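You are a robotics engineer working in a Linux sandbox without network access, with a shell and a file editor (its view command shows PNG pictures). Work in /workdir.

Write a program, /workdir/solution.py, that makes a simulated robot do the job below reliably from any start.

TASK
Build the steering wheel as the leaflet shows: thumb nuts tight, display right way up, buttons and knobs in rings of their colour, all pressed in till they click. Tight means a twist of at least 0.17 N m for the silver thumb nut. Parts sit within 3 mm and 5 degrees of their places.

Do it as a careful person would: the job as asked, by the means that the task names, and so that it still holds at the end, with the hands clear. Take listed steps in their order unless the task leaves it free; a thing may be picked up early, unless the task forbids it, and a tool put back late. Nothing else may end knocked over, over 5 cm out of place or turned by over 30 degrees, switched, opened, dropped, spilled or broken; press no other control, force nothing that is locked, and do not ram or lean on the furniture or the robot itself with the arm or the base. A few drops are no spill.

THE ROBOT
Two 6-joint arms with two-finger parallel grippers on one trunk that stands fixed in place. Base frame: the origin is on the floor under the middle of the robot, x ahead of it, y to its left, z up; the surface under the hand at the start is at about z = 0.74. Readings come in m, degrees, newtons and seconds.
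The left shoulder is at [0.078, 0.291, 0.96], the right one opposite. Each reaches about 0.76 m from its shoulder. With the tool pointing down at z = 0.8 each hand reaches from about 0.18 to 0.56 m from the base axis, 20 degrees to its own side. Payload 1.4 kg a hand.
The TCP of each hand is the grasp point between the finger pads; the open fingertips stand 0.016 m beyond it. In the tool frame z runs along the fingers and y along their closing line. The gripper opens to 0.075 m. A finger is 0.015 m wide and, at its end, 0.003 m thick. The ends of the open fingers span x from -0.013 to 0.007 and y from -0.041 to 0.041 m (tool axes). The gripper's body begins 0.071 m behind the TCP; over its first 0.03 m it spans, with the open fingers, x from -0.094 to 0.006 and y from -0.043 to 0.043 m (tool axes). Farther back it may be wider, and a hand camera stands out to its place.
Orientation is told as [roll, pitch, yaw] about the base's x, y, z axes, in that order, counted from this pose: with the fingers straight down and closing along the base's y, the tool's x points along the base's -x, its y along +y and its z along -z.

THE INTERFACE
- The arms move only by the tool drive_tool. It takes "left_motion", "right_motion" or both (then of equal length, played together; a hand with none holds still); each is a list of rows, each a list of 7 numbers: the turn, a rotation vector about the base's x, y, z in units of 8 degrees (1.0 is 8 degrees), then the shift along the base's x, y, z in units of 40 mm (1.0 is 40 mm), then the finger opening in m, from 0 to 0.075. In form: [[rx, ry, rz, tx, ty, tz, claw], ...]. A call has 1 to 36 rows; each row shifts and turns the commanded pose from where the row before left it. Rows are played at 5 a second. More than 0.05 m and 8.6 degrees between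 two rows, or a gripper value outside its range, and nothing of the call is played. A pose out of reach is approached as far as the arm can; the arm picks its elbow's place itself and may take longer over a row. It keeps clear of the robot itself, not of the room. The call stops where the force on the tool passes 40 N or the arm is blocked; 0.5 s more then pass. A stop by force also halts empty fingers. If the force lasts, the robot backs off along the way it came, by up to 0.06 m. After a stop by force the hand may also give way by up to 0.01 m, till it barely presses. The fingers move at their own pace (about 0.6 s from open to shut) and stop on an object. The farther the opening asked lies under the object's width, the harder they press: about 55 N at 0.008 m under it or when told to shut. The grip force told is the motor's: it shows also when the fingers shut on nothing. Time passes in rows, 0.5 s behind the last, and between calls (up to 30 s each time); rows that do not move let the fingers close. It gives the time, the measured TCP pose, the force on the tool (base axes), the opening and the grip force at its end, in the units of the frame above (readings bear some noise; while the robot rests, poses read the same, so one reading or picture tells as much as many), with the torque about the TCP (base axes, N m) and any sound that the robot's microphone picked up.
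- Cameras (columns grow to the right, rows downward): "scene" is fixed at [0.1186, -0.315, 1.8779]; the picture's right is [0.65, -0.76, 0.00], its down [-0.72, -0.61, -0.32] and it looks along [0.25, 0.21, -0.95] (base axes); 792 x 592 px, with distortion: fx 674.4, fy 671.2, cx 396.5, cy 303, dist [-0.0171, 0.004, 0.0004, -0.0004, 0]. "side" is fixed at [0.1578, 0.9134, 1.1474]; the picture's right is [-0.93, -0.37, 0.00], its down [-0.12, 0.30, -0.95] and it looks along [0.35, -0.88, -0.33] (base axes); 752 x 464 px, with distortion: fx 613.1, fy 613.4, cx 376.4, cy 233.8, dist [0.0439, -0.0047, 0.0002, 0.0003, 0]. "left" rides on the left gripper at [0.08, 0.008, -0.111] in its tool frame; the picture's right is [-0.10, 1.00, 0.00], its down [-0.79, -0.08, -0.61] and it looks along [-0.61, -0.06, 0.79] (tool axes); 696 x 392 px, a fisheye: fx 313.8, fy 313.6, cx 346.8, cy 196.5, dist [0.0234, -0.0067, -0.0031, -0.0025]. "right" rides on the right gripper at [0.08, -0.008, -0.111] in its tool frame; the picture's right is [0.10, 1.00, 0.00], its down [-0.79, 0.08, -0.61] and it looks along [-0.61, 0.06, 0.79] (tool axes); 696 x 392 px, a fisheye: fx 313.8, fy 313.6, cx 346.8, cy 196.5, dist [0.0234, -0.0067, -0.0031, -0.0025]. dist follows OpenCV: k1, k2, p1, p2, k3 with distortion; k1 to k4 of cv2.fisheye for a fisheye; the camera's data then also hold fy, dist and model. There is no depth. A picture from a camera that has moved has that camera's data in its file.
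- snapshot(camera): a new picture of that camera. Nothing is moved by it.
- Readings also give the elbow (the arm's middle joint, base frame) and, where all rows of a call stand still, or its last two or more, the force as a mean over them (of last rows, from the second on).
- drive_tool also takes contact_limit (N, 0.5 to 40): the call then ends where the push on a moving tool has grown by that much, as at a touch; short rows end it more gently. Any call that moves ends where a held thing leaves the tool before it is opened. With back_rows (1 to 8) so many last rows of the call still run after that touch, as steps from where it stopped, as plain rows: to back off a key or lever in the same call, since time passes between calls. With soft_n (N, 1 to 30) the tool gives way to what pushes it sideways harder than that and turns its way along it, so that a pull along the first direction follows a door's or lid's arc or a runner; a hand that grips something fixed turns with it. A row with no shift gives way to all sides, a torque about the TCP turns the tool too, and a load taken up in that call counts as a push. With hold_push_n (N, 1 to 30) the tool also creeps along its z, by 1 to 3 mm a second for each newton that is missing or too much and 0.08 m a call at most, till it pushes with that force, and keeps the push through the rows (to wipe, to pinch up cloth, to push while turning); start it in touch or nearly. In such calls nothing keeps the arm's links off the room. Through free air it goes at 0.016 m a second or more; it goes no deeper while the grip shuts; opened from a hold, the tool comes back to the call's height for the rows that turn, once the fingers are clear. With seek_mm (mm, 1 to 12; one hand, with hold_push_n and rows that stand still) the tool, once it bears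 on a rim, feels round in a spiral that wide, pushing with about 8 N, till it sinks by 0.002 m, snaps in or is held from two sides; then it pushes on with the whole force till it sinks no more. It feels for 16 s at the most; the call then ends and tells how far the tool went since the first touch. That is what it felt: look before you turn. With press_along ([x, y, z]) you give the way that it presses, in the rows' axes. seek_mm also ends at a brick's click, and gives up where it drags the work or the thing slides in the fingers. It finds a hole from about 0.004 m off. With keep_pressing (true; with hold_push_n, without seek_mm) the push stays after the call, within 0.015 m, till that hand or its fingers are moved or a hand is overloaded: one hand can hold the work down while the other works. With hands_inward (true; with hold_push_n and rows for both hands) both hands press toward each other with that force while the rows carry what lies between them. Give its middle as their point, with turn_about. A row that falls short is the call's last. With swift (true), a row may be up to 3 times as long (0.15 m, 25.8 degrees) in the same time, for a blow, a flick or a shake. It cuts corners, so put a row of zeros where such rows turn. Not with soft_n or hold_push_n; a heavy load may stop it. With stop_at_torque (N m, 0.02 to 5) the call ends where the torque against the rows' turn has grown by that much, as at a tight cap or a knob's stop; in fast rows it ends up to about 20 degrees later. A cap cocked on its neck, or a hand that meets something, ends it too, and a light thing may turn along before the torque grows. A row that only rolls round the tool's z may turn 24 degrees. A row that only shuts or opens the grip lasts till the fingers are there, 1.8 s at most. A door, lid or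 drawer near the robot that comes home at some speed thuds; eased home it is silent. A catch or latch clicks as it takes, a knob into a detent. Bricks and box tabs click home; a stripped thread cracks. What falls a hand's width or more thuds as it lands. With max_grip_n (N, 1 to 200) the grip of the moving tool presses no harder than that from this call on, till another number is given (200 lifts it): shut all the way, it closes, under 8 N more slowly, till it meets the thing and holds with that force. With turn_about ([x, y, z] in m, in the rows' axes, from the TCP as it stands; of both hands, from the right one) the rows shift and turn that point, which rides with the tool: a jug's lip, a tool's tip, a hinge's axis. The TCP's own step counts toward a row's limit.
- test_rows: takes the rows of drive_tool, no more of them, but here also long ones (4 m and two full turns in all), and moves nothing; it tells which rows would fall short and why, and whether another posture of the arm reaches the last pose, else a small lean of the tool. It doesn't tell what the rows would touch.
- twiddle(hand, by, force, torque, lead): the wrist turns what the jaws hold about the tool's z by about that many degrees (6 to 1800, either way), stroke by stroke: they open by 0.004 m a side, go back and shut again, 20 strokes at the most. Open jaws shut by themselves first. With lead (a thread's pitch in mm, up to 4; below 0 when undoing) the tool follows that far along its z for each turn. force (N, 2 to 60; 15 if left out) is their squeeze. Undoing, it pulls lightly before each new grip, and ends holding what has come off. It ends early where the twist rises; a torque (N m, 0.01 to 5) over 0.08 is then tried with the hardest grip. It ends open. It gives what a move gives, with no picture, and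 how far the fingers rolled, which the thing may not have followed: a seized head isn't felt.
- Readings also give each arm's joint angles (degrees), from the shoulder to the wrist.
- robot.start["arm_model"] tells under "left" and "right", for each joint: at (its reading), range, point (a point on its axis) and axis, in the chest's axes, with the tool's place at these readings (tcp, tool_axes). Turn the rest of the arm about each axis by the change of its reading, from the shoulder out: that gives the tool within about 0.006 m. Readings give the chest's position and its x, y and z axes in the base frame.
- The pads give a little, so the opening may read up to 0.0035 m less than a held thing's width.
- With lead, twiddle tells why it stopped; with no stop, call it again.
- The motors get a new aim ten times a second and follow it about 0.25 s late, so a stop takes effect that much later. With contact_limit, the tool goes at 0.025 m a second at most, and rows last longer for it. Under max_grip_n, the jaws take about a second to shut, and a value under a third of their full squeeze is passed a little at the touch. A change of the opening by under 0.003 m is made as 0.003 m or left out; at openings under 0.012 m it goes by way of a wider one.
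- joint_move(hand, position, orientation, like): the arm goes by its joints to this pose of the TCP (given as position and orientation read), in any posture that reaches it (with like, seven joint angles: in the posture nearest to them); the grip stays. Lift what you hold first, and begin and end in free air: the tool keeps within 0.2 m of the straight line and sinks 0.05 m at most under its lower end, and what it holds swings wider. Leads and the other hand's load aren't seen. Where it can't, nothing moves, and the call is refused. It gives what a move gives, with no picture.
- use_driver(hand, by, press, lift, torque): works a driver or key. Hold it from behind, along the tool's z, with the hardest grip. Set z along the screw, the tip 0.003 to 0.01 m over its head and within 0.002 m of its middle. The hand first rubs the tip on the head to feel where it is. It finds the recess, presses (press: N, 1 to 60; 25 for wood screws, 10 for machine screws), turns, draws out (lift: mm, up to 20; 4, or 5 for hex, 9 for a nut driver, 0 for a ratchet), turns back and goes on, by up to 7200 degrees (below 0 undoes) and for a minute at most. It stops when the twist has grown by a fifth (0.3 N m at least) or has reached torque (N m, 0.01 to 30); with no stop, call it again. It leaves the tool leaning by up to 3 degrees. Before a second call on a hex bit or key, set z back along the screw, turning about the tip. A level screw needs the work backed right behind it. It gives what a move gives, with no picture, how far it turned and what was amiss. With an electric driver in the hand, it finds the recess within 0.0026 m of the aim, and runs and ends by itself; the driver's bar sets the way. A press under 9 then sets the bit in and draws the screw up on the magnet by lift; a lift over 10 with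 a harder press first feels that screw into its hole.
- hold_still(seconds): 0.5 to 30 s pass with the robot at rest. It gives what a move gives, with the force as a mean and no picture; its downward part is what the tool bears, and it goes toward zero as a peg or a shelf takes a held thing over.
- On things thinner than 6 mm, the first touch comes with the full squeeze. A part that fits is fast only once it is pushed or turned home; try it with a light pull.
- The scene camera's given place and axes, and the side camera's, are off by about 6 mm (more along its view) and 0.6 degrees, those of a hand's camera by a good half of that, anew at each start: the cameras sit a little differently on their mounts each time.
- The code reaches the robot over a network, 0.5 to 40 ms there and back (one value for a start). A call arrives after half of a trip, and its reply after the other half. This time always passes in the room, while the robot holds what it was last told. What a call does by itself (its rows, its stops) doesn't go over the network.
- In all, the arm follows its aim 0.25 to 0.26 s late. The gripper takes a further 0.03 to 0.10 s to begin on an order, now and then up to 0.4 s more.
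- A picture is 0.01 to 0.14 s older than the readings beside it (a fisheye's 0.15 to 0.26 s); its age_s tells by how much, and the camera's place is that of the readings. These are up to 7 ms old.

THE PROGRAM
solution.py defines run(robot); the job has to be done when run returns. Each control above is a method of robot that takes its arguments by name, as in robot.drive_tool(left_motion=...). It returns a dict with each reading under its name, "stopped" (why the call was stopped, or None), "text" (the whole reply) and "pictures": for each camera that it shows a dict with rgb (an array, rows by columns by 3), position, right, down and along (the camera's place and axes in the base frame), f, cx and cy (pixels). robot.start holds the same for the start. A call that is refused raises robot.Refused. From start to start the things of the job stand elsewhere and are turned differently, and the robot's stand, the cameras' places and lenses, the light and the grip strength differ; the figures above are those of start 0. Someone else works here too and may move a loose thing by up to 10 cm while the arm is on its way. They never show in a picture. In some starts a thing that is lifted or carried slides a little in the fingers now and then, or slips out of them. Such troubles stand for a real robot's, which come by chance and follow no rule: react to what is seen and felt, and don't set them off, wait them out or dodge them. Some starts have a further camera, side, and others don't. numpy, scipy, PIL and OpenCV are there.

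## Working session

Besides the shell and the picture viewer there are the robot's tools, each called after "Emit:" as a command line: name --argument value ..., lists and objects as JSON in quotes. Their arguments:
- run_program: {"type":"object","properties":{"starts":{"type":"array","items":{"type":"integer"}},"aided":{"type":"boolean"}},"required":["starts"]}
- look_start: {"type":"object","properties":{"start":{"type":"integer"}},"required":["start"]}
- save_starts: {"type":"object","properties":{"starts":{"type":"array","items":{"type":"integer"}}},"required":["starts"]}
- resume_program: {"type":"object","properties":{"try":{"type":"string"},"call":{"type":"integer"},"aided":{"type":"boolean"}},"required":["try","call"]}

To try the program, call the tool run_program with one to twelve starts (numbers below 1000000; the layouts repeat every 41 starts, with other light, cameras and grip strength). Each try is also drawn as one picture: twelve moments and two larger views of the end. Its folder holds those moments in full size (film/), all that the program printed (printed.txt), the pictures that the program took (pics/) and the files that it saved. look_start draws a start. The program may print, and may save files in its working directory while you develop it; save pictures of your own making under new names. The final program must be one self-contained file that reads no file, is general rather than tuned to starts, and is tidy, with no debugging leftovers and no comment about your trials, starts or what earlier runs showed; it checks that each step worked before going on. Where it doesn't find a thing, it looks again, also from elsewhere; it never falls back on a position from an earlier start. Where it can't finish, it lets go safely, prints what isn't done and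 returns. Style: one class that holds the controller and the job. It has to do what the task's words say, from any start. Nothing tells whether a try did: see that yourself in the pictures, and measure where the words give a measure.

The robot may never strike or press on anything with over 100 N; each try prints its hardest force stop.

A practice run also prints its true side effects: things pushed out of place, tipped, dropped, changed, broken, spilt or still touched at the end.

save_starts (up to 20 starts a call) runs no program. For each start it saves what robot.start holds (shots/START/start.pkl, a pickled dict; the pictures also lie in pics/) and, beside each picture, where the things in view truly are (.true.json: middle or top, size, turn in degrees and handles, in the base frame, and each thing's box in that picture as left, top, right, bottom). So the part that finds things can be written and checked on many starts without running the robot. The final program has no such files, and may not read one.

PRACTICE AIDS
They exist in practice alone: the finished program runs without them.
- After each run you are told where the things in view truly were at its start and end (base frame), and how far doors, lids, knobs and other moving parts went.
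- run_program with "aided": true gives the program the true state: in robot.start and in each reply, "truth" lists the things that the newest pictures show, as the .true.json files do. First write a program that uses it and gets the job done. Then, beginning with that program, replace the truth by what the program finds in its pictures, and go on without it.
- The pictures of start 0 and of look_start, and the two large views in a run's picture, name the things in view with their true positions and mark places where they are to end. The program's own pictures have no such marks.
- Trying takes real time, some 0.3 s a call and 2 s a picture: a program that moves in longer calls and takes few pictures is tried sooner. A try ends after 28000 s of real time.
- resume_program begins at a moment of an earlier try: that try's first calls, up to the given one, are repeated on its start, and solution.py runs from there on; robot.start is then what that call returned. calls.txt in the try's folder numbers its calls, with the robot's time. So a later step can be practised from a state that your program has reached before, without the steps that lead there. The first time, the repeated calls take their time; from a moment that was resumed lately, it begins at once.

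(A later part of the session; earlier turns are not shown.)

```bash
cd /workdir && cat src/p7_core.py src/p8_job.py
```

```text
# ---------------------------------------------------------------- the controller and the job

PLAY, PLAY_MEMORY, BACKLASH = math.radians(0.35), math.radians(60), math.radians(0.12)
DETOUR = 0.7


def spread_of(*deviations):
    """A pose's covariance from three deviations in mm and three in degrees."""
    return np.diag(np.r_[np.array(deviations[:3]) * MM, np.radians(deviations[3:])] ** 2)


FIT_NOISE = spread_of(0.25, 0.25, 0.25, 0.12, 0.12, 0.12)
SLIDE = spread_of(4, 0.7, 4, 2, 9, 3)


def lever(point, origin):
    """Turns a step about origin into the same step about point."""
    matrix = np.eye(6)
    matrix[:3, 3:] = np.cross(np.eye(3), point - origin).T
    return matrix


def upright(T):
    U, _, V = np.linalg.svd(T[:3, :3])
    return pose(T[:3, 3], U @ V)


def eased(length):
    """The shares of a way of this length after each row; no row goes farther than 1, and the first and last go less."""
    count = 1
    while True:
        speeds = np.minimum(np.minimum(np.arange(1, count + 1) / 2.0, np.arange(count, 0, -1) / 4.0), 1.0)
        if speeds.sum() >= length:
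            return np.cumsum(speeds) / speeds.sum()
        count += 1


def row_length(step):
    return max(np.linalg.norm(step[:3]) / 0.04, math.degrees(np.linalg.norm(step[3:])) / 8, 1e-6)


class Trouble(Exception):
    """A step did not come off."""


class WheelBuilder:
    """Keeps one Kalman filter over the arms' errors, the cameras' mounts and the things' poses, and does the job."""

    def __init__(self, robot):
        self.robot, self.reading = robot, robot.start
        self.fixtures, self.parts = make_fixtures(), make_parts()
        self.things = {item["name"]: item for item in self.fixtures + self.parts}
        self.known, self.seated, self.done, self.blocks = set(), [], [], []
        self.parked, self.calibrated, self.brought, self.clicked = set(), set(), set(), set()
        self.bare = np.zeros(GRID.shape[:2], bool)
        self.failed_holds, self.false_places = ({name: [] for name in self.things} for _ in range(2))
        self.held, self.clicks, self.random = None, 0, np.random.default_rng(0)
        self.opening = {hand: min(max(self.reading[hand + "_grip_width"], 0.0), WIDE_OPEN) for hand in HANDS}
        self.value, self.carrier, self.slot, self.spread = {}, {}, {}, np.zeros((0, 0))
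        self.told_mount, self.angles, self.aim = {}, {}, {}
        for hand in HANDS:
            told = told_tool(self.reading, hand)
            self.angles[hand], self.aim[hand] = arm_angles(hand, told), told
            self.told_mount[hand] = inverse(told) @ upright(told_camera(self.reading["pictures"][hand]))
            self.believe(hand + " offset", np.zeros(6), np.eye(6) * math.radians(2.0) ** 2)
            self.believe(hand + " play", np.zeros(6), np.eye(6) * PLAY ** 2)
            self.believe(hand + " camera", self.told_mount[hand], spread_of(3.5, 2.5, 4, 0.3, 0.3, 0.3), hand)
            self.believe(hand + " fingers", np.eye(4), spread_of(0.1, 0.1, 0.1, 0.05, 0.05, 0.05), hand)

    # ------------------------------------------------------------ what is believed

    def believe(self, name, value, spread, carrier=None, anchor=None):
        """Starts afresh on six unknowns: joint errors, or a pose in the room or in the carrier's tool frame.
        A pose with an anchor is known against that one."""
        if name not in self.slot:
            self.slot[name] = slice(len(self.spread), len(self.spread) + 6)
            self.spread = np.pad(self.spread, (0, 6))
        rows = self.sensitivity(anchor, value[:3, 3]) if anchor else np.zeros((6, len(self.spread)))
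        slot, shared = self.slot[name], rows @ self.spread
        self.spread[slot, :], self.spread[:, slot] = shared, shared.T
        self.spread[slot, slot] = shared @ rows.T + spread
        self.value[name], self.carrier[name] = value, carrier

    def loosen(self, name, spread):
        self.spread[self.slot[name], self.slot[name]] += spread

    def joint_error(self, hand):
        return self.value[hand + " offset"] + self.value[hand + " play"]

    def tool(self, hand):
        return arm_pose(hand, self.angles[hand] + self.joint_error(hand))[0]

    def base(self):
        """The thing that the seats are measured from."""
        return "wheel plate" if "wheel plate" in self.seated else "jig"

    def seat_of(self, part):
        return self.value[self.base()] @ inverse(self.things[self.base()].get("seat", np.eye(4))) @ part["seat"]

    def where(self, name):
        if name in self.seated:
            return self.seat_of(self.things[name])
        carrier = self.carrier[name]
        return self.value[name] if carrier is None else self.tool(carrier) @ self.value[name]

    def resting(self, part):
        """Where a part is; a round one that lies is taken to have its x downward."""
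        T = self.where(part["name"])
        return T @ spin("z", heading(-T[2, :2]) * lies(part, T))

    def centre(self, item):
        return carry(self.where(item["name"]), middle_of(item))

    def sensitivity(self, name, point):
        """How all the unknowns move a point that rides on this pose."""
        rows, carrier = np.zeros((6, len(self.spread))), self.carrier[name]
        frame = np.eye(3)
        if carrier is not None:
            tool, axes = arm_pose(carrier, self.angles[carrier] + self.joint_error(carrier))
            joints = np.array([np.r_[np.cross(axis, point - origin), axis] for origin, axis in axes]).T
            rows[:, self.slot[carrier + " offset"]] = rows[:, self.slot[carrier + " play"]] = joints
            frame = tool[:3, :3]
        rows[:, self.slot[name]] = lever(point, self.where(name)[:3, 3]) @ np.kron(np.eye(2), frame)
        return rows

    def take_reading(self, reply):
        self.reading = reply
        self.clicks += sum(str(reply.get("heard")).count(sound) for sound in ("snap", "click"))
        for hand in HANDS:
            self.follow(hand, told_tool(reply, hand))

    def follow(self, hand, told):
        """The arm is now read at this pose; the farther it went, the less is known of the play in its joints."""
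        angles = arm_angles(hand, told)
        moved = np.maximum(abs(angles - self.angles[hand]) - math.radians(0.1), 0.0)
        kept, slot = math.exp(-np.linalg.norm(moved) / PLAY_MEMORY), self.slot[hand + " play"]
        self.value[hand + " play"] = self.value[hand + " play"] * kept
        self.spread[slot, :] *= kept
        self.spread[:, slot] *= kept
        self.loosen(hand + " play", np.diag((1 - kept ** 2) * PLAY ** 2 + np.minimum(moved, BACKLASH) ** 2))
        self.angles[hand] = angles

    # ------------------------------------------------------------ measuring in pictures

    def snap(self, camera):
        picture = self.robot.snapshot(camera=camera)["pictures"][camera]
        if camera in HANDS:
            self.follow(camera, upright(told_camera(picture)) @ inverse(self.told_mount[camera]))
        elif camera + " camera" not in self.value:
            self.believe(camera + " camera", upright(told_camera(picture)), spread_of(7, 7, 10, 0.6, 0.6, 0.6))
        return {**make_view(picture, self.where(camera + " camera"), self.own_solids(camera)), "name": camera}

    def own_solids(self, camera):
        """The parts of the robot that may stand in a camera's way."""
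        solids = []
        for hand in HANDS:
            tool, axes = arm_pose(hand, self.angles[hand] + self.joint_error(hand))
            solids += moved_shape(tool, gripper_solids(self.reading[hand + "_grip_width"]))
            if hand != camera:
                solids += link_solids(axes) + moved_shape(tool, [prism(rectangle(-94, 103, -45, 45), -190, -90)])
        return solids

    def screens(self, view, but=None):
        """The planes of the solids that may hide a thing from a view's camera."""
        found = [] if but == view["name"] + " fingers" else [body["planes"] for body in self.own_solids(view["name"])]
        for name in sorted(self.known - {but}):
            found += screens_of(self.things[name]["shape"], self.where(name))
        return found

    def relation(self, view, name):
        """How the unknowns move a thing against a view's camera, and the covariance of that."""
        point = self.where(name)[:3, 3]
        rows = self.sensitivity(name, point) - self.sensitivity(view["name"] + " camera", point)
        return rows, rows @ self.spread @ rows.T + spread_of(0.05, 0.05, 0.05, 0.02, 0.02, 0.02)

    def measure(self, view, name, shape=None, tries=0):
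        """Fits a thing's edges to a view within what is known of it, beginning there and at so many random poses around."""
        T, view["camera"] = self.where(name), self.where(view["name"] + " camera")
        (rows, doubt), screens = self.relation(view, name), self.screens(view, name)
        distance = np.linalg.norm(T[:3, 3] - view["camera"][:3, 3])
        reach = int(np.clip(2.5 * math.sqrt(np.trace(doubt[:3, :3])) * view["picture"]["f"] / distance, 5, 26))
        starts = [nudge(T, step) for step in [np.zeros(6), *self.random.multivariate_normal(np.zeros(6), doubt, tries)]]
        fits = [fit_shape(view, shape or self.things[name]["shape"], T, doubt, screens, reach, start) for start in starts]
        most = max(fit["count"] for fit in fits)
        for fit in fits:
            step, whole = step_between(T, fit["pose"]), min(fit["count"] / (0.85 * most), 1.0) if fit["count"] >= 20 else 0.0
            fit.update(rows=rows, doubt=doubt, step=step, merit=fit["share"] * whole - 0.004 * step @ np.linalg.solve(doubt, step))
        return max(fits, key=lambda fit: fit["merit"])

    def accept(self, fit):
        """Lets a fit correct all that is believed."""
        rows, doubt, information = fit["rows"], fit["doubt"], fit["information"]
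        tempered = np.linalg.solve(np.eye(6) + information @ FIT_NOISE, information)
        surprise = np.linalg.solve(np.eye(6) + information @ FIT_NOISE, (inverse(doubt) + information) @ fit["step"])
        damping, gain = inverse(np.eye(6) + tempered @ doubt), self.spread @ rows.T
        change = gain @ damping @ surprise
        self.spread = self.spread - gain @ damping @ tempered @ gain.T
        self.spread = (self.spread + self.spread.T) / 2
        for name, slot in self.slot.items():
            value = self.value[name]
            self.value[name] = value + change[slot] if value.ndim == 1 else nudge(value, change[slot])

    def observe(self, view, name, slack=np.zeros((6, 6)), least=0.45, shape=None):
        """Measures a thing and, if enough of its edges are found, believes the result. It may have moved by the slack."""
        fit = self.measure(view, name, shape)
        if fit["merit"] < 0.85 and fit["count"]:
            self.loosen(name, slack)
            wider = self.measure(view, name, shape, 12)
            if wider["merit"] > max(fit["merit"] + 0.08, least):
                fit = wider
            else:
                self.loosen(name, -slack)
        if fit["merit"] > least:
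            self.accept(fit)
        return fit["merit"] > least

    # ------------------------------------------------------------ finding things

    def tops(self):
        names = [name for name in self.things if name in self.known and (name in self.seated or "seat" not in self.things[name])]
        return [(self.where(name), self.things[name]["top"]) for name in names if "top" in self.things[name]]

    def sockets(self, item):
        """Where a part may stand in holes: on a board, or at its seat once it has been brought there."""
        return [self.where(board["name"]) @ T for board in self.fixtures if board["name"] in self.known
                for kind, T in board.get("sockets", ()) if kind == item.get("kind")] + (
            [self.seat_of(item) @ shift(z=item["proud"] / 2)] if item["name"] in self.brought else [])

    def is_hidden(self, view, item, T, screens):
        point = carry(T, middle_of(item))[None]
        return any(hidden(view["camera"][:3, 3], point, planes, 0.0)[0] or (planes @ np.r_[point[0], 1]).max() < 1.5 * MM for planes in screens)

    def candidates(self, view, item, near=None):
        """The poses that a thing may have in a view, each with a score for its colours and its edges."""
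        view["camera"] = self.where(view["name"] + " camera")
        screens, found = self.screens(view, item["name"]), []
        blind = screens_of(self.things["leaflet"]["shape"], self.where("leaflet")) if "leaflet" in self.known else ()
        for option in sightings(view, item, self.tops() if "seat" in item else (), self.sockets(item), near, blind):
            rivals = sum(other["rest"] == option["rest"] for other in found)
            if (len(found) < 10 or rivals < 3) and not self.is_hidden(view, item, option["pose"], screens):
                reach = 10 if near else 6
                fit = fit_shape(view, item["shape"], option["pose"], spread_of(3, 3, 0.1, 0.1, 0.1, 4), screens, reach)
                found.append({**option, **fit, "item": item, "score": option["paint"] * (0.5 + 0.5 * min(fit["share"], 1.0))})
        return found

    def spot(self, view, items):
        """Looks for these things in a view and believes those that show clearly, the large ones first."""
        before = {item["name"]: self.where(item["name"])[:3, 3] for item in items if item["name"] in self.value}

        def rank(option):
            stayed = np.linalg.norm(option["pose"][:3, 3] - before.get(option["item"]["name"], 0.0)) < 0.025
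            return -option["score"] * (1.3 if stayed else 1.0)

        for _, group in itertools.groupby(items, lambda item: (item.get("kind") is None, item.get("kind") == "plate")):
            for best in sorted((option for item in group for option in self.candidates(view, item)), key=rank):
                item, T = best["item"], best["pose"]
                if (best["score"] > 0.4 and item["name"] not in self.known and not self.is_hidden(view, item, T, self.screens(view))
                        and all(np.linalg.norm(T[:3, 3] - false) > 0.025 for false in self.false_places[item["name"]])):
                    self.note(view, best)

    def note(self, view, sighting):
        name, tilt = sighting["item"]["name"], 9 if lies(sighting["item"], sighting["pose"]) else 0.2
        self.believe(name, sighting["pose"], spread_of(25, 25, 0.4, tilt, tilt, 9))
        self.known.add(name)
        rows, doubt = self.relation(view, name)
        firm = sighting["information"] + inverse(spread_of(3, 3, 3, 30, 30, 30))
        self.accept({"rows": rows, "doubt": doubt, "information": firm, "step": np.zeros(6)})

    def look_at(self, hand, target, yaw=0.0, pitch=10.0, distance=0.2):
        """A view of a point from the hand's camera, taken as nearly from this way and distance as the arm can."""
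        yaws, pitches, distances = combinations(range(-120, 121, 15), range(-20, 61, 10), distance * np.array([1, 1.2, 1.5, 2]))
        leans = tool_pose((0, 0, 0), heading(target - shoulder_of(hand)) + yaws, pitches)
< truncated lines 275-391 >
...e in sorted(self.known - set(but)):
            if self.carrier[name] is None:
                boxes += boxes_of(self.things[name]["shape"], self.where(name))
        return boxes

    def spikes(self):
        return carry(self.where("jig"), self.things["jig"]["spikes"]) if "jig" in self.known else np.zeros((1, 3))

    def gap_to_robot(self, hand, poses, points):
        """How far these points on the tool stay off the robot, truly and as its readings have it."""
        told = arm_pose(hand, arm_angles(hand, poses) - self.joint_error(hand))[0]
        return np.minimum(clearance(poses, points, ROBOT_BOXES, 0.03), clearance(told, points, ROBOT_BOXES, 0.03))

    def travel(self, hand, T):
        """Goes to a true pose by way of the joints, rising and swinging out as far as it takes to clear everything."""
        points = np.concatenate(gripper_points(self.opening[hand]))
        if self.held and self.held["hand"] == hand:
            part = self.held["part"]
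            points = np.concatenate([points, carry(self.value[part["name"]], corners_of(part["shape"])[::3])])
        boxes, ends, error = self.obstacles(), np.array([self.tool(hand), T]), self.joint_error(hand)
        best, floor = None, ends[:, 2, 3].min()
        for height, bulge in itertools.product(np.arange(floor, max(floor + 0.01, 1.02), 0.02), (0.0, 0.06)):
            raised = arm_angles(hand, shift(z=np.maximum(height - ends[:, 2, 3], 0.0)) @ ends)
            halfway = arm_pose(hand, raised.mean(0))[0]
            halfway[:2, 3] += bulge * unit(halfway[:3, 3] - shoulder_of(hand))[:2]
            corners = np.array([arm_angles(hand, ends[0]), raised[0], arm_angles(hand, halfway), raised[1], arm_angles(hand, T)]) - error
            corners[1:] = np.clip(corners[1:], LOWEST_ANGLES + 0.02, HIGHEST_ANGLES - 0.02)
            legs = [np.linspace(a, b, int(np.degrees(abs(b - a)).max() / 3) + 2)[1:] for a, b in zip(corners, corners[1:])]
            crossing = arm_pose(hand, np.concatenate([corners[1:2], *legs[1:3]]) + error)[0]
            gap = min(clearance(crossing, points, boxes).min(), lowest(crossing, points).min() - TABLE,
                      gap_to_spikes(crossing, self.opening[hand], self.spikes()).min(),
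                      self.gap_to_robot(hand, crossing, points).min() * 3)
            if best is None or gap > best[0] + 1 * MM:
                best = gap, legs
            if gap > 0.025:
                break
        way = [self.aim[hand], *arm_pose(hand, np.concatenate(best[1]))[0]]
        steps = [step_between(A, B) for A, B in zip(way, way[1:])]
        ends = np.cumsum([row_length(step) for step in steps])
        places = np.interp(eased(ends[-1] / 0.9) * ends[-1], np.r_[0, ends], np.arange(len(way)))
        path = [nudge(way[index], (place - index) * steps[index])
                for place, index in zip(places, np.minimum(places.astype(int), len(steps) - 1))]
        if self.drive(hand, path + path[-1:], 0.4)["stopped"]:
            raise Trouble("the arm was stopped on its way")

    def grasp(self, hand, opening):
        self.opening[hand] = min(opening, WIDE_OPEN)
        return self.drive(hand, [self.aim[hand]])[hand + "_grip_width"]

    def park(self, hand):
        if hand not in self.parked:
            self.travel(hand, tool_pose((0.17, 0.56 * side_of(hand), 0.97), 70 * side_of(hand), 8))
            self.parked.add(hand)

    def rise(self, hand, height, pace=0.4):
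        self.glide(hand, shift(z=height) @ self.tool(hand), pace)

    def push(self, hand, force, rows=6, **options):
        """Presses straight down with this force."""
        return self.drive(hand, [self.aim[hand]] * rows, 1.0, hold_push_n=force, press_along=[0, 0, -1], **options)

    # ------------------------------------------------------------ planning

    def ease(self, hand, poses, openings, boxes):
        """How easily the hand takes each of these poses: 1 with room to spare, below 0 not at all."""
        error = self.joint_error(hand)
        room = np.minimum(*(joint_room(arm_angles(hand, shift(z=rise) @ poses) - error) for rise in (0.0, 0.035)))
        result = np.minimum(room / 16, 1.0)
        sizes = np.round(np.broadcast_to(openings, len(poses)) / 0.003)
        for size in np.unique(sizes[result > 0]):
            chosen = (result > 0) & (sizes == size)
            tools, (fingers, body) = poses[chosen], gripper_points(size * 0.003)
            finger_gap = np.minimum(clearance(shift(z=3 * MM) @ tools, fingers, boxes, 0.005), lowest(tools, fingers) - TABLE + 3 * MM)
            body_gap = np.minimum.reduce([clearance(tools, body, boxes, 0.016), lowest(tools, body) - TABLE,
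                                          gap_to_spikes(tools, size * 0.003, self.spikes()) - 3 * MM, self.gap_to_robot(hand, tools, body)])
            result[chosen] = np.minimum.reduce([result[chosen], finger_gap / 0.004, body_gap / 0.015])
        return result

    def costs(self, hand, places, ways, boxes, spare=SPARE, least=0.1):
        """What it costs to hold a part at each place in each of these ways, with the fingers open by spare more."""
        poses = (places[:, None] @ ways["poses"]).reshape(-1, 4, 4)
        ease = self.ease(hand, poses, opening_for(poses, np.tile(ways["widths"], len(places)), spare), boxes)
        cost = 1.5 * (1 - ease) ** 2 + 0.06 * abs(arm_angles(hand, poses)[:, 5]) + np.where(ease > least, 0.0, np.inf)
        return cost.reshape(len(places), len(ways["poses"]))

    def taking_costs(self, hand, part, places, ways, boxes):
        """The same for a part's own holds, which are made for a part that stands level or for a round one that lies."""
        suits = np.where(ways["lying"], lies(part, places)[:, None], places[:, 2:3, 2] > 0.97)
        return np.where(suits, self.costs(hand, places, ways, boxes) + ways["fault"], np.inf)

    def seats(self, part):
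        return self.seat_of(part) @ spin("z", part["turns"])

    def seating_costs(self, hand, part, ways, boxes):
        """What it costs to seat a part in each of its turns and each of these ways."""
        raised = {**ways, "poses": shift(z=overhang(ways)) @ ways["poses"]}
        engages = (ways["poses"][:, 2, 2] < -0.22) & (overhang(ways) < part["depth"] - 1.5 * MM)
        return np.where(engages, self.costs(hand, self.seats(part), raised, boxes, 0.008, 0.22), np.inf)

    def assembly(self, part):
        """Boxes around all that is built before a part's turn."""
        earlier = self.parts[:[item["name"] for item in self.parts].index(part["name"])]
        return [box for item in earlier if item["kind"] != part["kind"] or item["kind"] == "plate"
                for box in boxes_of(item["shape"], self.seat_of(item))]

    def free_places(self, part):
        """Poses on bare bench, among the other things and in reach, in which a part may be laid down."""
        points, corners = GRID[::6, ::6].reshape(-1, 3), corners_of(part["shape"])
        size = np.linalg.norm(corners[:, :2], axis=1).max()
        boxes = self.obstacles([part["name"]]) + self.assembly(self.parts[-1]) + ROBOT_BOXES
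        room = cv2.distanceTransform(self.bare.astype(np.uint8), cv2.DIST_L2, 5)[::6, ::6].ravel() * GRID_STEP
        room = np.minimum(room, clearance(pose(points), np.zeros((1, 3)), boxes, 0.2))
        reach = np.min([abs(np.linalg.norm((points - shoulder_of(hand))[:, :2], axis=1) - 0.33) for hand in HANDS], axis=0)
        merit = np.where((room > 0.022 + 0.3 * size) & (reach < 0.25), np.minimum(room - size, 0.045) - reach / 10, -np.inf)
        rests = [spin("z", yaw) @ rest for rest in (part["rests"][index] for index in part["lay"])
                 for yaw in ((0,) if is_round(part) and not lies(part, rest) else range(0, 360, 20))]
        places = []
        while len(places) < 24 * len(rests) and merit.max() > -np.inf:
            point = points[merit.argmax()]
            places += [pose(point) @ rest for rest in rests]
            merit[np.linalg.norm(points - point, axis=1) < 0.055] = -np.inf
        places = np.array(places).reshape(-1, 4, 4)
        return places[clearance(places, np.concatenate([corners, corners / 2]), boxes) > 0.014]

    def stopovers(self, part, boxes):
        """Free places for a part, and what it costs to bring it from each to its seat, with one more stop at most."""
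        places, ways, tables = self.free_places(part), part["holds"], []
        for hand in HANDS:
            seating, useful = self.seating_costs(hand, part, ways, boxes).min(0), ways["lying"].copy()
            for cost in (seating + ways["fault"], ways["fault"] + 0.3 * self.random.random(len(seating))):
                useful[np.argsort(cost)[:40]] = True
            tables.append((self.taking_costs(hand, part, places, some(ways, useful), boxes), seating[useful]))
        taking, seating = (np.concatenate(column, -1) for column in zip(*tables))
        onward = (taking + (taking + seating).min(1, keepdims=True)).min(0, initial=np.inf) + DETOUR
        return places, (taking + np.minimum(seating, onward)).min(1) + DETOUR

    def plan(self, part, aside, favourite=None):
        """The hand and the hold to take a part with, for its seat or for a place from which it is easier to; None if there is none."""
        T, now = self.resting(part), self.obstacles([part["name"]])
        later, options = now + self.assembly(part) * aside, []

        def offer(hand, ways, costs, straight):
            costs = costs + 0.3 * (favourite == other(hand))
            for failed_hand, failed in self.failed_holds[part["name"]]:
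                costs += 0.4 * (failed_hand == hand) * (np.linalg.norm((T @ ways["poses"] - failed) * (1, 1, 1, 30), axis=(1, 2)) < 0.7)
            if len(costs):
                options.append({**some(ways, costs.argmin()), "hand": hand, "cost": costs.min(), "straight": straight})

        def cheapest():
            return min(options, key=lambda option: option["cost"], default={"cost": np.inf})

        taking = {hand: self.taking_costs(hand, part, T[None], part["holds"], now)[0] for hand in HANDS}
        for hand in HANDS * (not aside):
            offer(hand, part["holds"], taking[hand] + self.seating_costs(hand, part, part["holds"], now).min(0), True)
        if cheapest()["cost"] > DETOUR + 0.4 and min(costs.min() for costs in taking.values()) < np.inf:
            places, remaining = self.stopovers(part, later)
            for hand in HANDS:
                best = np.argsort(taking[hand])[:min(60, np.isfinite(taking[hand]).sum())]
                laying = self.costs(hand, places, some(part["holds"], best), later) + remaining[:, None]
                offer(hand, some(part["holds"], best), taking[hand][best] + laying.min(0, initial=np.inf), False)
        if cheapest()["cost"] > 2.2 and "core" in part:
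            ways = rough_holds(part, T, top_under(T[:3, 3], self.tops())[0])
            for hand in HANDS:
                offer(hand, ways, self.costs(hand, T[None], ways, now)[0] + ways["fault"] + 2.0, False)
        return cheapest() if cheapest()["cost"] < np.inf else None

    def plan_load(self, aside):
        """Where to take the held part: a free place, or None for its seat."""
        hand, part = self.held["hand"], self.held["part"]
        way, boxes = self.load_way(), self.obstacles() + self.assembly(part) * aside
        straight = self.seating_costs(hand, part, way, boxes).min() if self.held["square"] and not aside else np.inf
        if straight < 1.0:
            return None
        places, remaining = self.stopovers(part, boxes)
        laying = self.costs(hand, places, way, boxes)[:, 0] + np.minimum(remaining, 9.0)
        if min(straight, laying.min(initial=np.inf)) == np.inf:
            raise Trouble(f"the {part['name']} is held askew")
        return None if straight < laying.min(initial=np.inf) else places[laying.argmin()]

    def plan_drag(self, part):
        """The hand, its first pose and its way for dragging a part, and where that part will end as it trails behind."""
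        T, boxes, corners = self.resting(part), self.obstacles([part["name"]]), corners_of(part["shape"])
        top, long = np.r_[self.centre(part)[:2], carry(T, corners)[:, 2].max()], "core" in part and not is_round(part)
        drags, options = [], []
        for angle, length, sign in itertools.product(range(0, 360, 15), (0.03, 0.05, 0.07), (1, -1)[:1 + long]):
            move = carry(spin("z", angle), (length, 0, 0))
            lead = sign * unit(T[:3, 0] * (1, 1, 0)) * 0.028 if long else unit(move) * 0.5 * max(corners[:, 0].max() - 0.012, 0.0)
            tail, path = top - lead, []
            for spot in np.linspace(top + lead, top + lead + move, 8):
                tail = spot - unit(spot - tail) * 2 * np.linalg.norm(lead)
                path.append(pose(spot) @ spin("z", long * (heading(spot - tail) - heading(lead))) @ pose(-top - lead) @ T)
            gaps = clearance(np.array(path), corners, boxes, 0.004)
            if gaps.min() >= gaps[0] and unit(lead) @ unit(move) > -0.4:
                for hand in HANDS:
                    out = (path[-1][:3, 3] - shoulder_of(hand)) * (1, 1, 0)
                    effort = abs(np.linalg.norm(out) - 0.35) + 0.07 * long * abs(unit(out) @ path[-1][:3, 1])
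                    drags.append((effort + 0.01 * self.random.random(), hand, top + lead, move, path[-1]))
        leans = touching(tool_pose((0, 0, 0), *combinations(range(0, 360, 15), range(-20, 51, 10), range(-70, 71, 10))))
        for effort, hand, spot, move, end in sorted(drags, key=lambda drag: drag[0])[:16]:
            costs = self.costs(hand, pose(np.linspace(spot, spot + move, 3)), {"poses": leans, "widths": np.zeros(len(leans))}, boxes, 0.0)
            costs = costs.max(0) + leans[:, 2, 2]
            options.append((costs.min() + 30 * effort, hand, pose(spot) @ leans[costs.argmin()], move, end))
        best = min(options, key=lambda option: option[0], default=[np.inf])
        if best[0] == np.inf:
            raise Trouble(f"no hand reaches the {part['name']}")
        return best[1:]

    def load_way(self):
        return one_way(inverse(self.value[self.held["part"]["name"]]), self.held["width"])

    def is_hemmed_in(self, part):
        """Whether what is built before a part's turn would cover it or make it hard to take."""
        gone = [item["name"] for item in self.parts if item["kind"] != part["kind"]] + [part["name"]]
        now, built, T = self.obstacles(gone), self.assembly(part), self.resting(part)
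        rough = rough_holds(part, T, top_under(T[:3, 3], self.tops())[0]) if "core" in part else some(part["holds"], [])

        def easiest(boxes):
            return min(np.r_[self.taking_costs(hand, part, T[None], part["holds"], boxes)[0],
                             self.costs(hand, T[None], rough, boxes)[0] + rough["fault"] + DETOUR].min() for hand in HANDS)

        return clearance(T[None], corners_of(part["shape"]), built)[0] < 0.002 or easiest(now + built) >= max(easiest(now) + 0.3, 1.0)
```

```bash
cd /workdir && cat src/p9_steps.py
```

```text
    # ------------------------------------------------------------ taking and laying down

    def locate(self, part, aside):
        """Looks closely at a part with the hand that is to take it, and gives the plan for that."""
        if part["name"] not in self.known:
            self.search([part])
        if part["name"] not in self.known:
            raise Trouble(f"the {part['name']} is nowhere to be seen")
        way, looked = self.plan(part, aside), []
        hand = way["hand"] if way else min(HANDS, key=lambda hand: np.linalg.norm(self.centre(part) - shoulder_of(hand)))
        while hand not in looked:
            looked.append(hand)
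            self.take_turn(hand)
            self.inspect(hand, part)
            way = self.plan(part, aside, hand)
            hand = way["hand"] if way else hand
        self.take_turn(hand)
        return way

    def approach(self, hand, name, hold, opening):
        """Brings the tool to just over a pose on a thing, looking at that thing on the way down."""
        def above(height):
            T = self.resting(self.things[name]) @ hold
            return pose(height * unit(UP - T[2, 1] * T[:3, 1])) @ T

        self.opening[hand] = min(opening, WIDE_OPEN)
        self.travel(hand, above(0.045))
        for height in (0.022, 0.011):
            if not self.observe(self.snap(hand), name):
                raise Trouble(f"the {name} does not show under the fingers")
            self.sink(hand, above(height), 0.15)
        return above

    def pick(self, part, way):
        """Takes a part in the planned way, lifts it and sees how it sits in the fingers."""
        name, hand, hold = part["name"], way["hand"], self.resting(part) @ way["poses"]
        opening = float(opening_for(hold, way["widths"]))
        self.failed_holds[name].append((hand, hold))
        above = self.approach(hand, name, way["poses"], opening)
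        self.sink(hand, above(0.0), force=8)
        if self.tool(hand)[2, 3] > above(0.007)[2, 3]:
            raise Trouble(f"the fingers met something beside the {name}")
        source, width = self.resting(part), self.grasp(hand, 0.0)
        in_hand = inverse(self.tool(hand)) @ source
        if not 0.8 * part["holds"]["widths"].min() - 1 * MM < width < 1.1 * way["widths"] + 3 * MM:
            self.grasp(hand, opening)
            raise Trouble(f"the fingers did not shut on the {name}")
        self.believe(name, in_hand, spread_of(1.5, 1.5, 1.5, 2, 3, 2), hand)
        self.held = {"hand": hand, "part": part, "width": width, "taken at": self.tool(hand), "square": False}
        if source[2, 3] > TABLE + 0.018 and "blocks" in part:
            self.blocks.append(box_around(carry(source, at_height(part["blocks"], 0) * MM), heading(source[:3, 0])))
        self.rise(hand, 0.035, 0.3)
        self.held["width"] = self.reading[hand + "_grip_width"]
        view, square = self.snap(hand), squared(part, in_hand, self.held["width"])
        if square is not None:
            to_beat = -1.0 if alike(part, in_hand, square) else self.measure(view, name)["merit"] - 0.1
            self.believe(name, square, spread_of(1.5, 1.0, 1.5, 1.5, 3, 1.5), hand)
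            self.held["square"] = self.measure(view, name)["merit"] > to_beat
        if not self.held["square"]:
            self.believe(name, in_hand, spread_of(1.5, 1.5, 1.5, 3, 3, 3), hand)
        self.observe(view, name, SLIDE if self.held["square"] else spread_of(3, 3, 3, 12, 12, 12))
        self.failed_holds[name].pop()

    def drag(self, part):
        """Draws a part that no hand can take into easier reach, with the shut fingers on its top."""
        name, T = part["name"], self.resting(part)
        hand, start, move, end = self.plan_drag(part)
        self.take_turn(hand)
        above = self.approach(hand, name, inverse(T) @ start, 0.0)
        self.sink(hand, above(-0.012), 0.08, 5)
        self.glide(hand, pose(move) @ self.tool(hand), 0.1, 1.0, hold_push_n=6, press_along=[0, 0, -1])
        self.rise(hand, 0.04)
        self.believe(name, end, spread_of(20, 20, 3, 5, 5, 20))

    def load_at(self, T, height=0.0):
        """The tool's pose that puts the held part this high over the pose T."""
        return shift(z=height) @ T @ inverse(self.value[self.held["part"]["name"]])

    def let_go(self, T):
        """The held part is at T from now on."""
        self.believe(self.held["part"]["name"], T, spread_of(3, 3, 3, 3, 3, 5), anchor=self.held["hand"] + " fingers")
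        self.held = None

    def release(self, T):
        hand, width = self.held["hand"], self.held["width"]
        self.let_go(T)
        self.grasp(hand, width + 0.011)
        self.rise(hand, 0.04)

    def lay_down(self, place):
        """Sets the held part down at this pose, by feel."""
        hand, name = self.held["hand"], self.held["part"]["name"]
        self.travel(hand, self.load_at(place, 0.03))
        self.observe(self.snap(hand), name, SLIDE)
        self.sink(hand, self.load_at(place, 0.012))
        self.sink(hand, self.load_at(place, -0.004), 0.06, 3)
        self.release(place)

    # ------------------------------------------------------------ seating

    def see_base(self, view):
        return self.observe(view, self.base(), spread_of(0.6, 0.6, 0.3, 0.2, 0.2, 0.5))

    def look_at_work(self, hand):
        """Measures the held part and the work in one view, and tells whether the work showed."""
        view, name = self.snap(hand), self.held["part"]["name"]
        self.loosen(name, spread_of(0.2, 0.1, 0.2, 0.2, 0.4, 0.2))
        self.observe(view, name, SLIDE)
        return self.see_base(view)

    def height_over_seat(self):
        """How high the held part is seen over its seat; the arm may be bent by a load, so nothing is learnt from it."""
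        hand, part = self.held["hand"], self.held["part"]
        value, spread = dict(self.value), self.spread.copy()
        self.loosen(hand + " play", np.eye(6) * PLAY ** 2)
        self.look_at_work(hand)
        height = self.where(part["name"])[2, 3] - self.seat_of(part)[2, 3]
        self.value, self.spread = value, spread
        return height

    def insert(self):
        """Brings the held part over its seat and lets it find its way in."""
        hand, part, clicks = self.held["hand"], self.held["part"], self.clicks
        depth, proud = part["depth"], max(part["proud"], overhang(self.load_way())[0] * (part["kind"] != "plate"))
        twist = spin("z", part["turns"][self.seating_costs(hand, part, self.load_way(), self.obstacles()).argmin()])

        def above(height):
            return self.load_at(self.seat_of(part) @ twist, height)

        def is_in():
            return self.clicks > clicks or self.height_over_seat() < proud + min(3.5 * MM, 0.55 * (depth - proud))

        self.travel(hand, above(depth + 0.04))
        self.brought.add(part["name"])
        for width in (4, 6, 8):
            seen = self.look_at_work(hand)
            for height in (0.018, 0.009):
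                self.sink(hand, above(depth + height), 0.15)
                seen |= self.look_at_work(hand)
            if not seen:
                self.distrust(hand)
                raise Trouble(f"the seat of the {part['name']} does not show")
            self.sink(hand, above(depth + 0.004), 0.05)
            self.sink(hand, above(proud - 0.004), 0.08, 4)
            if is_in():
                return
            self.push(hand, 8, 2, seek_mm=width)
            if is_in():
                return
            self.push(hand, 2)
            self.rise(hand, max(above(depth + 0.025)[2, 3] - self.tool(hand)[2, 3], 0.005), 0.15)
        raise Trouble(f"the {part['name']} does not go in")

    def seat(self):
        """Seats the held part, and presses it home at once if the hold suits that."""
        hand, part, clicks = self.held["hand"], self.held["part"], self.clicks
        self.insert()
        for force in (20, 30):
            if part["kind"] in CLICKING and self.clicks == clicks and self.tool(hand)[2, 2] < -0.86:
                self.push(hand, force)
        if self.clicks > clicks:
            self.clicked.add(part["name"])
        self.push(hand, 2)
        self.release(self.where(part["name"]))
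        return hand

    def seen_at_seat(self, hand, part):
        """How far a part is seen from its seat, in the room's axes; None where it does not show there."""
        view = self.snap(hand)
        self.see_base(view)
        view["camera"], seat = self.where(hand + " camera"), self.seat_of(part)
        screens, doubt = self.screens(view, part["name"]), spread_of(0.6, 0.6, 4, 1.5, 1.5, 1)
        fits = [fit_shape(view, part["shape"], seat, doubt, screens, 6, shift(z=z) @ seat) for z in np.arange(0, 0.013, 0.003)]
        fit = max(fits, key=lambda fit: fit["share"])
        return step_between(seat, fit["pose"]) if fit["share"] > 0.45 and fit["count"] > 15 else None

    def confirm(self, hand, part, slack=3 * MM):
        """Counts a part as seated if it is seen down at its seat, from where the hand is or from elsewhere."""
        name, point = part["name"], self.seat_of(part)[:3, 3]
        if name in self.seated:
            self.seated.remove(name)
        self.known.add(name)
        self.believe(name, self.seat_of(part), spread_of(0.5, 0.5, 0.5, 0.3, 0.3, 1), anchor=self.base())
        for yaw in (None, 50, -50):
            if yaw is not None:
                self.look_at(hand, point, yaw, 20, 0.17 + np.linalg.norm(corners_of(part["shape"]), axis=1).max())
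            off = self.seen_at_seat(hand, part)
            if off is not None and off[2] < part["proud"] + slack:
                self.believe(name, nudge(self.seat_of(part), off), spread_of(0.5, 0.5, 0.5, 0.3, 0.3, 1), anchor=self.base())
                self.seated.append(name)
                return
        self.clicked.discard(name)
        raise Trouble(f"the {name} does not sit at its seat")

    def press_home(self, part):
        """Presses on a seated part with the shut fingers until it clicks, and gives the hand that did."""
        point, clicks = self.seat_of(part)[:3, 3] + corners_of(part["shape"])[:, 2].max() * UP, self.clicks
        leans = touching(tool_pose((0, 0, 0), *combinations(ANY_TURN, range(-12, 51, 6))))
        way = {"poses": leans, "widths": np.zeros(len(leans))}
        costs = {hand: self.costs(hand, pose([point + 4 * MM * UP]), way, self.obstacles(), 0.0)[0] + 3 * leans[:, 2, 2]
                 + 0.2 * (hand in self.parked) for hand in HANDS}
        hand = min(HANDS, key=lambda hand: costs[hand].min())
        if costs[hand].min() == np.inf:
            raise Trouble(f"no hand can press the {part['name']}")
        on_base = inverse(self.where(self.base())) @ pose(point) @ leans[costs[hand].argmin()]
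        self.take_turn(hand)
        above = self.approach(hand, self.base(), on_base, 0.0)
        self.sink(hand, above(-0.006), 0.08, 4)
        for force in (18, 30):
            if self.clicks == clicks:
                self.push(hand, force)
        if self.clicks == clicks:
            self.drive(hand, [shift(z=-depth * MM) @ self.aim[hand] for depth in range(3, 31, 3)], 1.0)
        if self.clicks > clicks:
            self.clicked.add(part["name"])
        self.rise(hand, 0.045)
        return hand

    # ------------------------------------------------------------ tightening

    def plan_strokes(self, part):
        """The hand, its hold on a nut that is on its stud, and the yaws between which it can turn that nut."""
        boxes, options = self.obstacles([part["name"]]), []
        for hand, hold in itertools.product(HANDS, holds([((0, 0), 0, 22, 0)], [4], range(2, 57, 4))["poses"]):
            place = pose(self.seat_of(part)[:3, 3])
            yaws = heading(place[:3, 3] - shoulder_of(hand)) + np.arange(-115, 116, 5)
            free = self.ease(hand, place @ spin("z", yaws) @ hold, 0.036, boxes) > 0.4
            for good, run in itertools.groupby(zip(yaws, free), lambda pair: pair[1]):
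                span = [yaw for yaw, _ in run]
                merit = min(span[-1] - span[0], 180) + 200 * -hold[2, 2] - 30 * (hand in self.parked)
                if good and span[-1] - span[0] >= 20:
                    middle, half = np.mean(span), min(span[-1] - span[0], 180) / 2
                    options.append((merit, hand, hold, middle + half, middle - half))
        if not options:
            raise Trouble(f"no hand can turn the {part['name']}")
        return max(options, key=lambda option: option[0])[1:]

    def tighten(self, part):
        """Runs a nut down stroke by stroke, and tightens it until it holds well over the twist that is asked."""
        hand, hold, first, last = self.plan_strokes(part)
        rate, squeeze, yaw, turned = 14 * min(1.0, 0.1 / (0.06 + 0.22 * np.linalg.norm(hold[:2, 2]))), 0.018, (first + last) / 2, 0.0

        def at(angle):
            return pose(self.seat_of(part)[:3, 3]) @ spin("z", angle) @ hold

        def swing(start, end, opening, wait, pace=rate, trust=0.0, **options):
            self.opening[hand] = opening
            shares = np.r_[np.zeros(wait), eased(abs(end - start) / pace), [1.0] * (trust > 0)]
            self.drive(hand, [self.told_for(hand, at(start + share * (end - start))) for share in shares], trust, swift=True, **options)
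            return start + wrap(heading(self.tool(hand)[:3, 1]) - heading(at((start + end) / 2)[:3, 1])) + (end - start) / 2

        def twists(opening, enough=np.inf):
            """The twists at the wrist after each of some short steps."""
            steps, found = np.linspace(*(first + last) / 2 + np.array([1, -1]) * min(20, (first - last) / 2), 5), []
            swing(yaw, steps[0], 0.036, 1, trust=0.4)
            for start, end in zip(steps, steps[1:]):
                reached = swing(start, end, opening, 3 * (not found), 5)
                found.append(self.reading[hand + "_torque"][2])
                if found[-1] > enough:
                    break
            return reached, max(found)

        self.take_turn(hand)
        self.approach(hand, self.base(), inverse(self.where(self.base())) @ at(yaw), 0.036)
        self.sink(hand, at(yaw))
        yaw, idle = twists(0.036)
        while turned < 11 * 360:
            swing(yaw, first, 0.036, 1, trust=0.4)
            yaw = swing(first, last, squeeze, 2, stop_at_torque=0.3)
            turned += max(first - yaw, 20)
            squeeze += np.clip((self.reading[hand + "_gripper_force"] - 24) * 0.07 * MM, -0.5 * MM, 0.5 * MM)
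            if self.reading["stopped"] or turned > 6.3 * 360:
                yaw, twist = twists(squeeze - 3.5 * MM, idle + 0.3)
                if twist > idle + 0.3:
                    break
        self.grasp(hand, 0.036)
        self.rise(hand, 0.04)
        self.confirm(hand, part)
        if turned >= 11 * 360 or self.value[part["name"]][2, 3] > self.seat_of(part)[2, 3] + 2.5 * MM:
            raise Trouble(f"the {part['name']} is not tight")

    # ------------------------------------------------------------ the job

    def recover(self):
        """Gets the hands clear, and lays down what they hold."""
        for hand in HANDS:
            if hand not in self.parked:
                self.rise(hand, 0.04)
        if self.held:
            try:
                place = self.plan_load(True)
            except Trouble:
                place = self.held["taken at"] @ self.value[self.held["part"]["name"]]
            self.lay_down(place)

    def advance(self, part, aside):
        """Moves a part on by one step: within reach, to a better place, or to its seat and fast."""
        name = part["name"]
        if name not in self.seated:
            way = self.locate(part, aside)
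            if np.linalg.norm(self.where(name)[:3, 3] - self.seat_of(part)[:3, 3]) < part["proud"] + 3 * MM:
                hand = min(HANDS, key=lambda hand: hand in self.parked)
            elif way is None:
                return self.drag(part)
            else:
                self.pick(part, way)
                place = self.plan_load(aside)
                if place is not None:
                    return self.lay_down(place)
                hand = self.seat()
            self.confirm(hand, part)
        if part["kind"] == "nut":
            self.tighten(part)
        elif part["kind"] in CLICKING and name not in self.clicked:
            self.confirm(self.press_home(part), part)
            if name not in self.clicked:
                raise Trouble(f"the {name} did not click")
        self.done.append(name)

    def work_on(self, part, aside=False):
        """Advances a part and tells whether that went well; if not, gets ready for another try."""
        try:
            self.advance(part, aside)
            return True
        except (Trouble, self.robot.Refused) as trouble:
            print(f"Trying again: {trouble}.")
        for _ in range(3):
            try:
                self.recover()
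                break
            except (Trouble, self.robot.Refused):
                continue
        return False

    def survey(self):
        self.search(self.fixtures + self.parts)
        if "jig" not in self.known:
            raise Trouble("the jig is nowhere to be seen")
        corners = np.concatenate([carry(self.where(name), corners_of(self.things[name]["shape"])) for name in self.known])
        among = np.zeros(self.bare.shape, np.uint8)
        cv2.fillConvexPoly(among, cv2.convexHull(((corners - GRID[0, 0])[:, :2] / GRID_STEP).astype(np.int32)), 1)
        self.bare &= among > 0

    def build(self):
        self.survey()
        for part in self.parts[1:]:
            for _ in range(4):
                if part["name"] not in self.known or not self.is_hemmed_in(part):
                    break
                self.work_on(part, aside=True)
        for _, step in itertools.groupby(self.parts, lambda part: part["name"] if part["kind"] == "plate" else part["kind"]):
            waiting = [(part, 9) for part in step]
            while waiting:
                part, tries = waiting.pop(0)
                went_well = self.work_on(part)
                if part["name"] not in self.done:
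                    if not tries:
                        raise Trouble(f"the {part['name']} could not be fitted")
                    waiting.insert(0 if went_well else len(waiting), (part, tries - 1))

    def run(self):
        try:
            self.build()
        except (Trouble, self.robot.Refused) as trouble:
            print(f"Stopped: {trouble}.")
        if self.held:
            self.release(self.where(self.held["part"]["name"]))
        for hand in HANDS:
            self.park(hand)
        missing = [part["name"] for part in self.parts if part["name"] not in self.done]
        print("Not done: " + ", ".join(missing) + "." if missing else "The steering wheel is built.")


def run(robot):
    WheelBuilder(robot).run()
```

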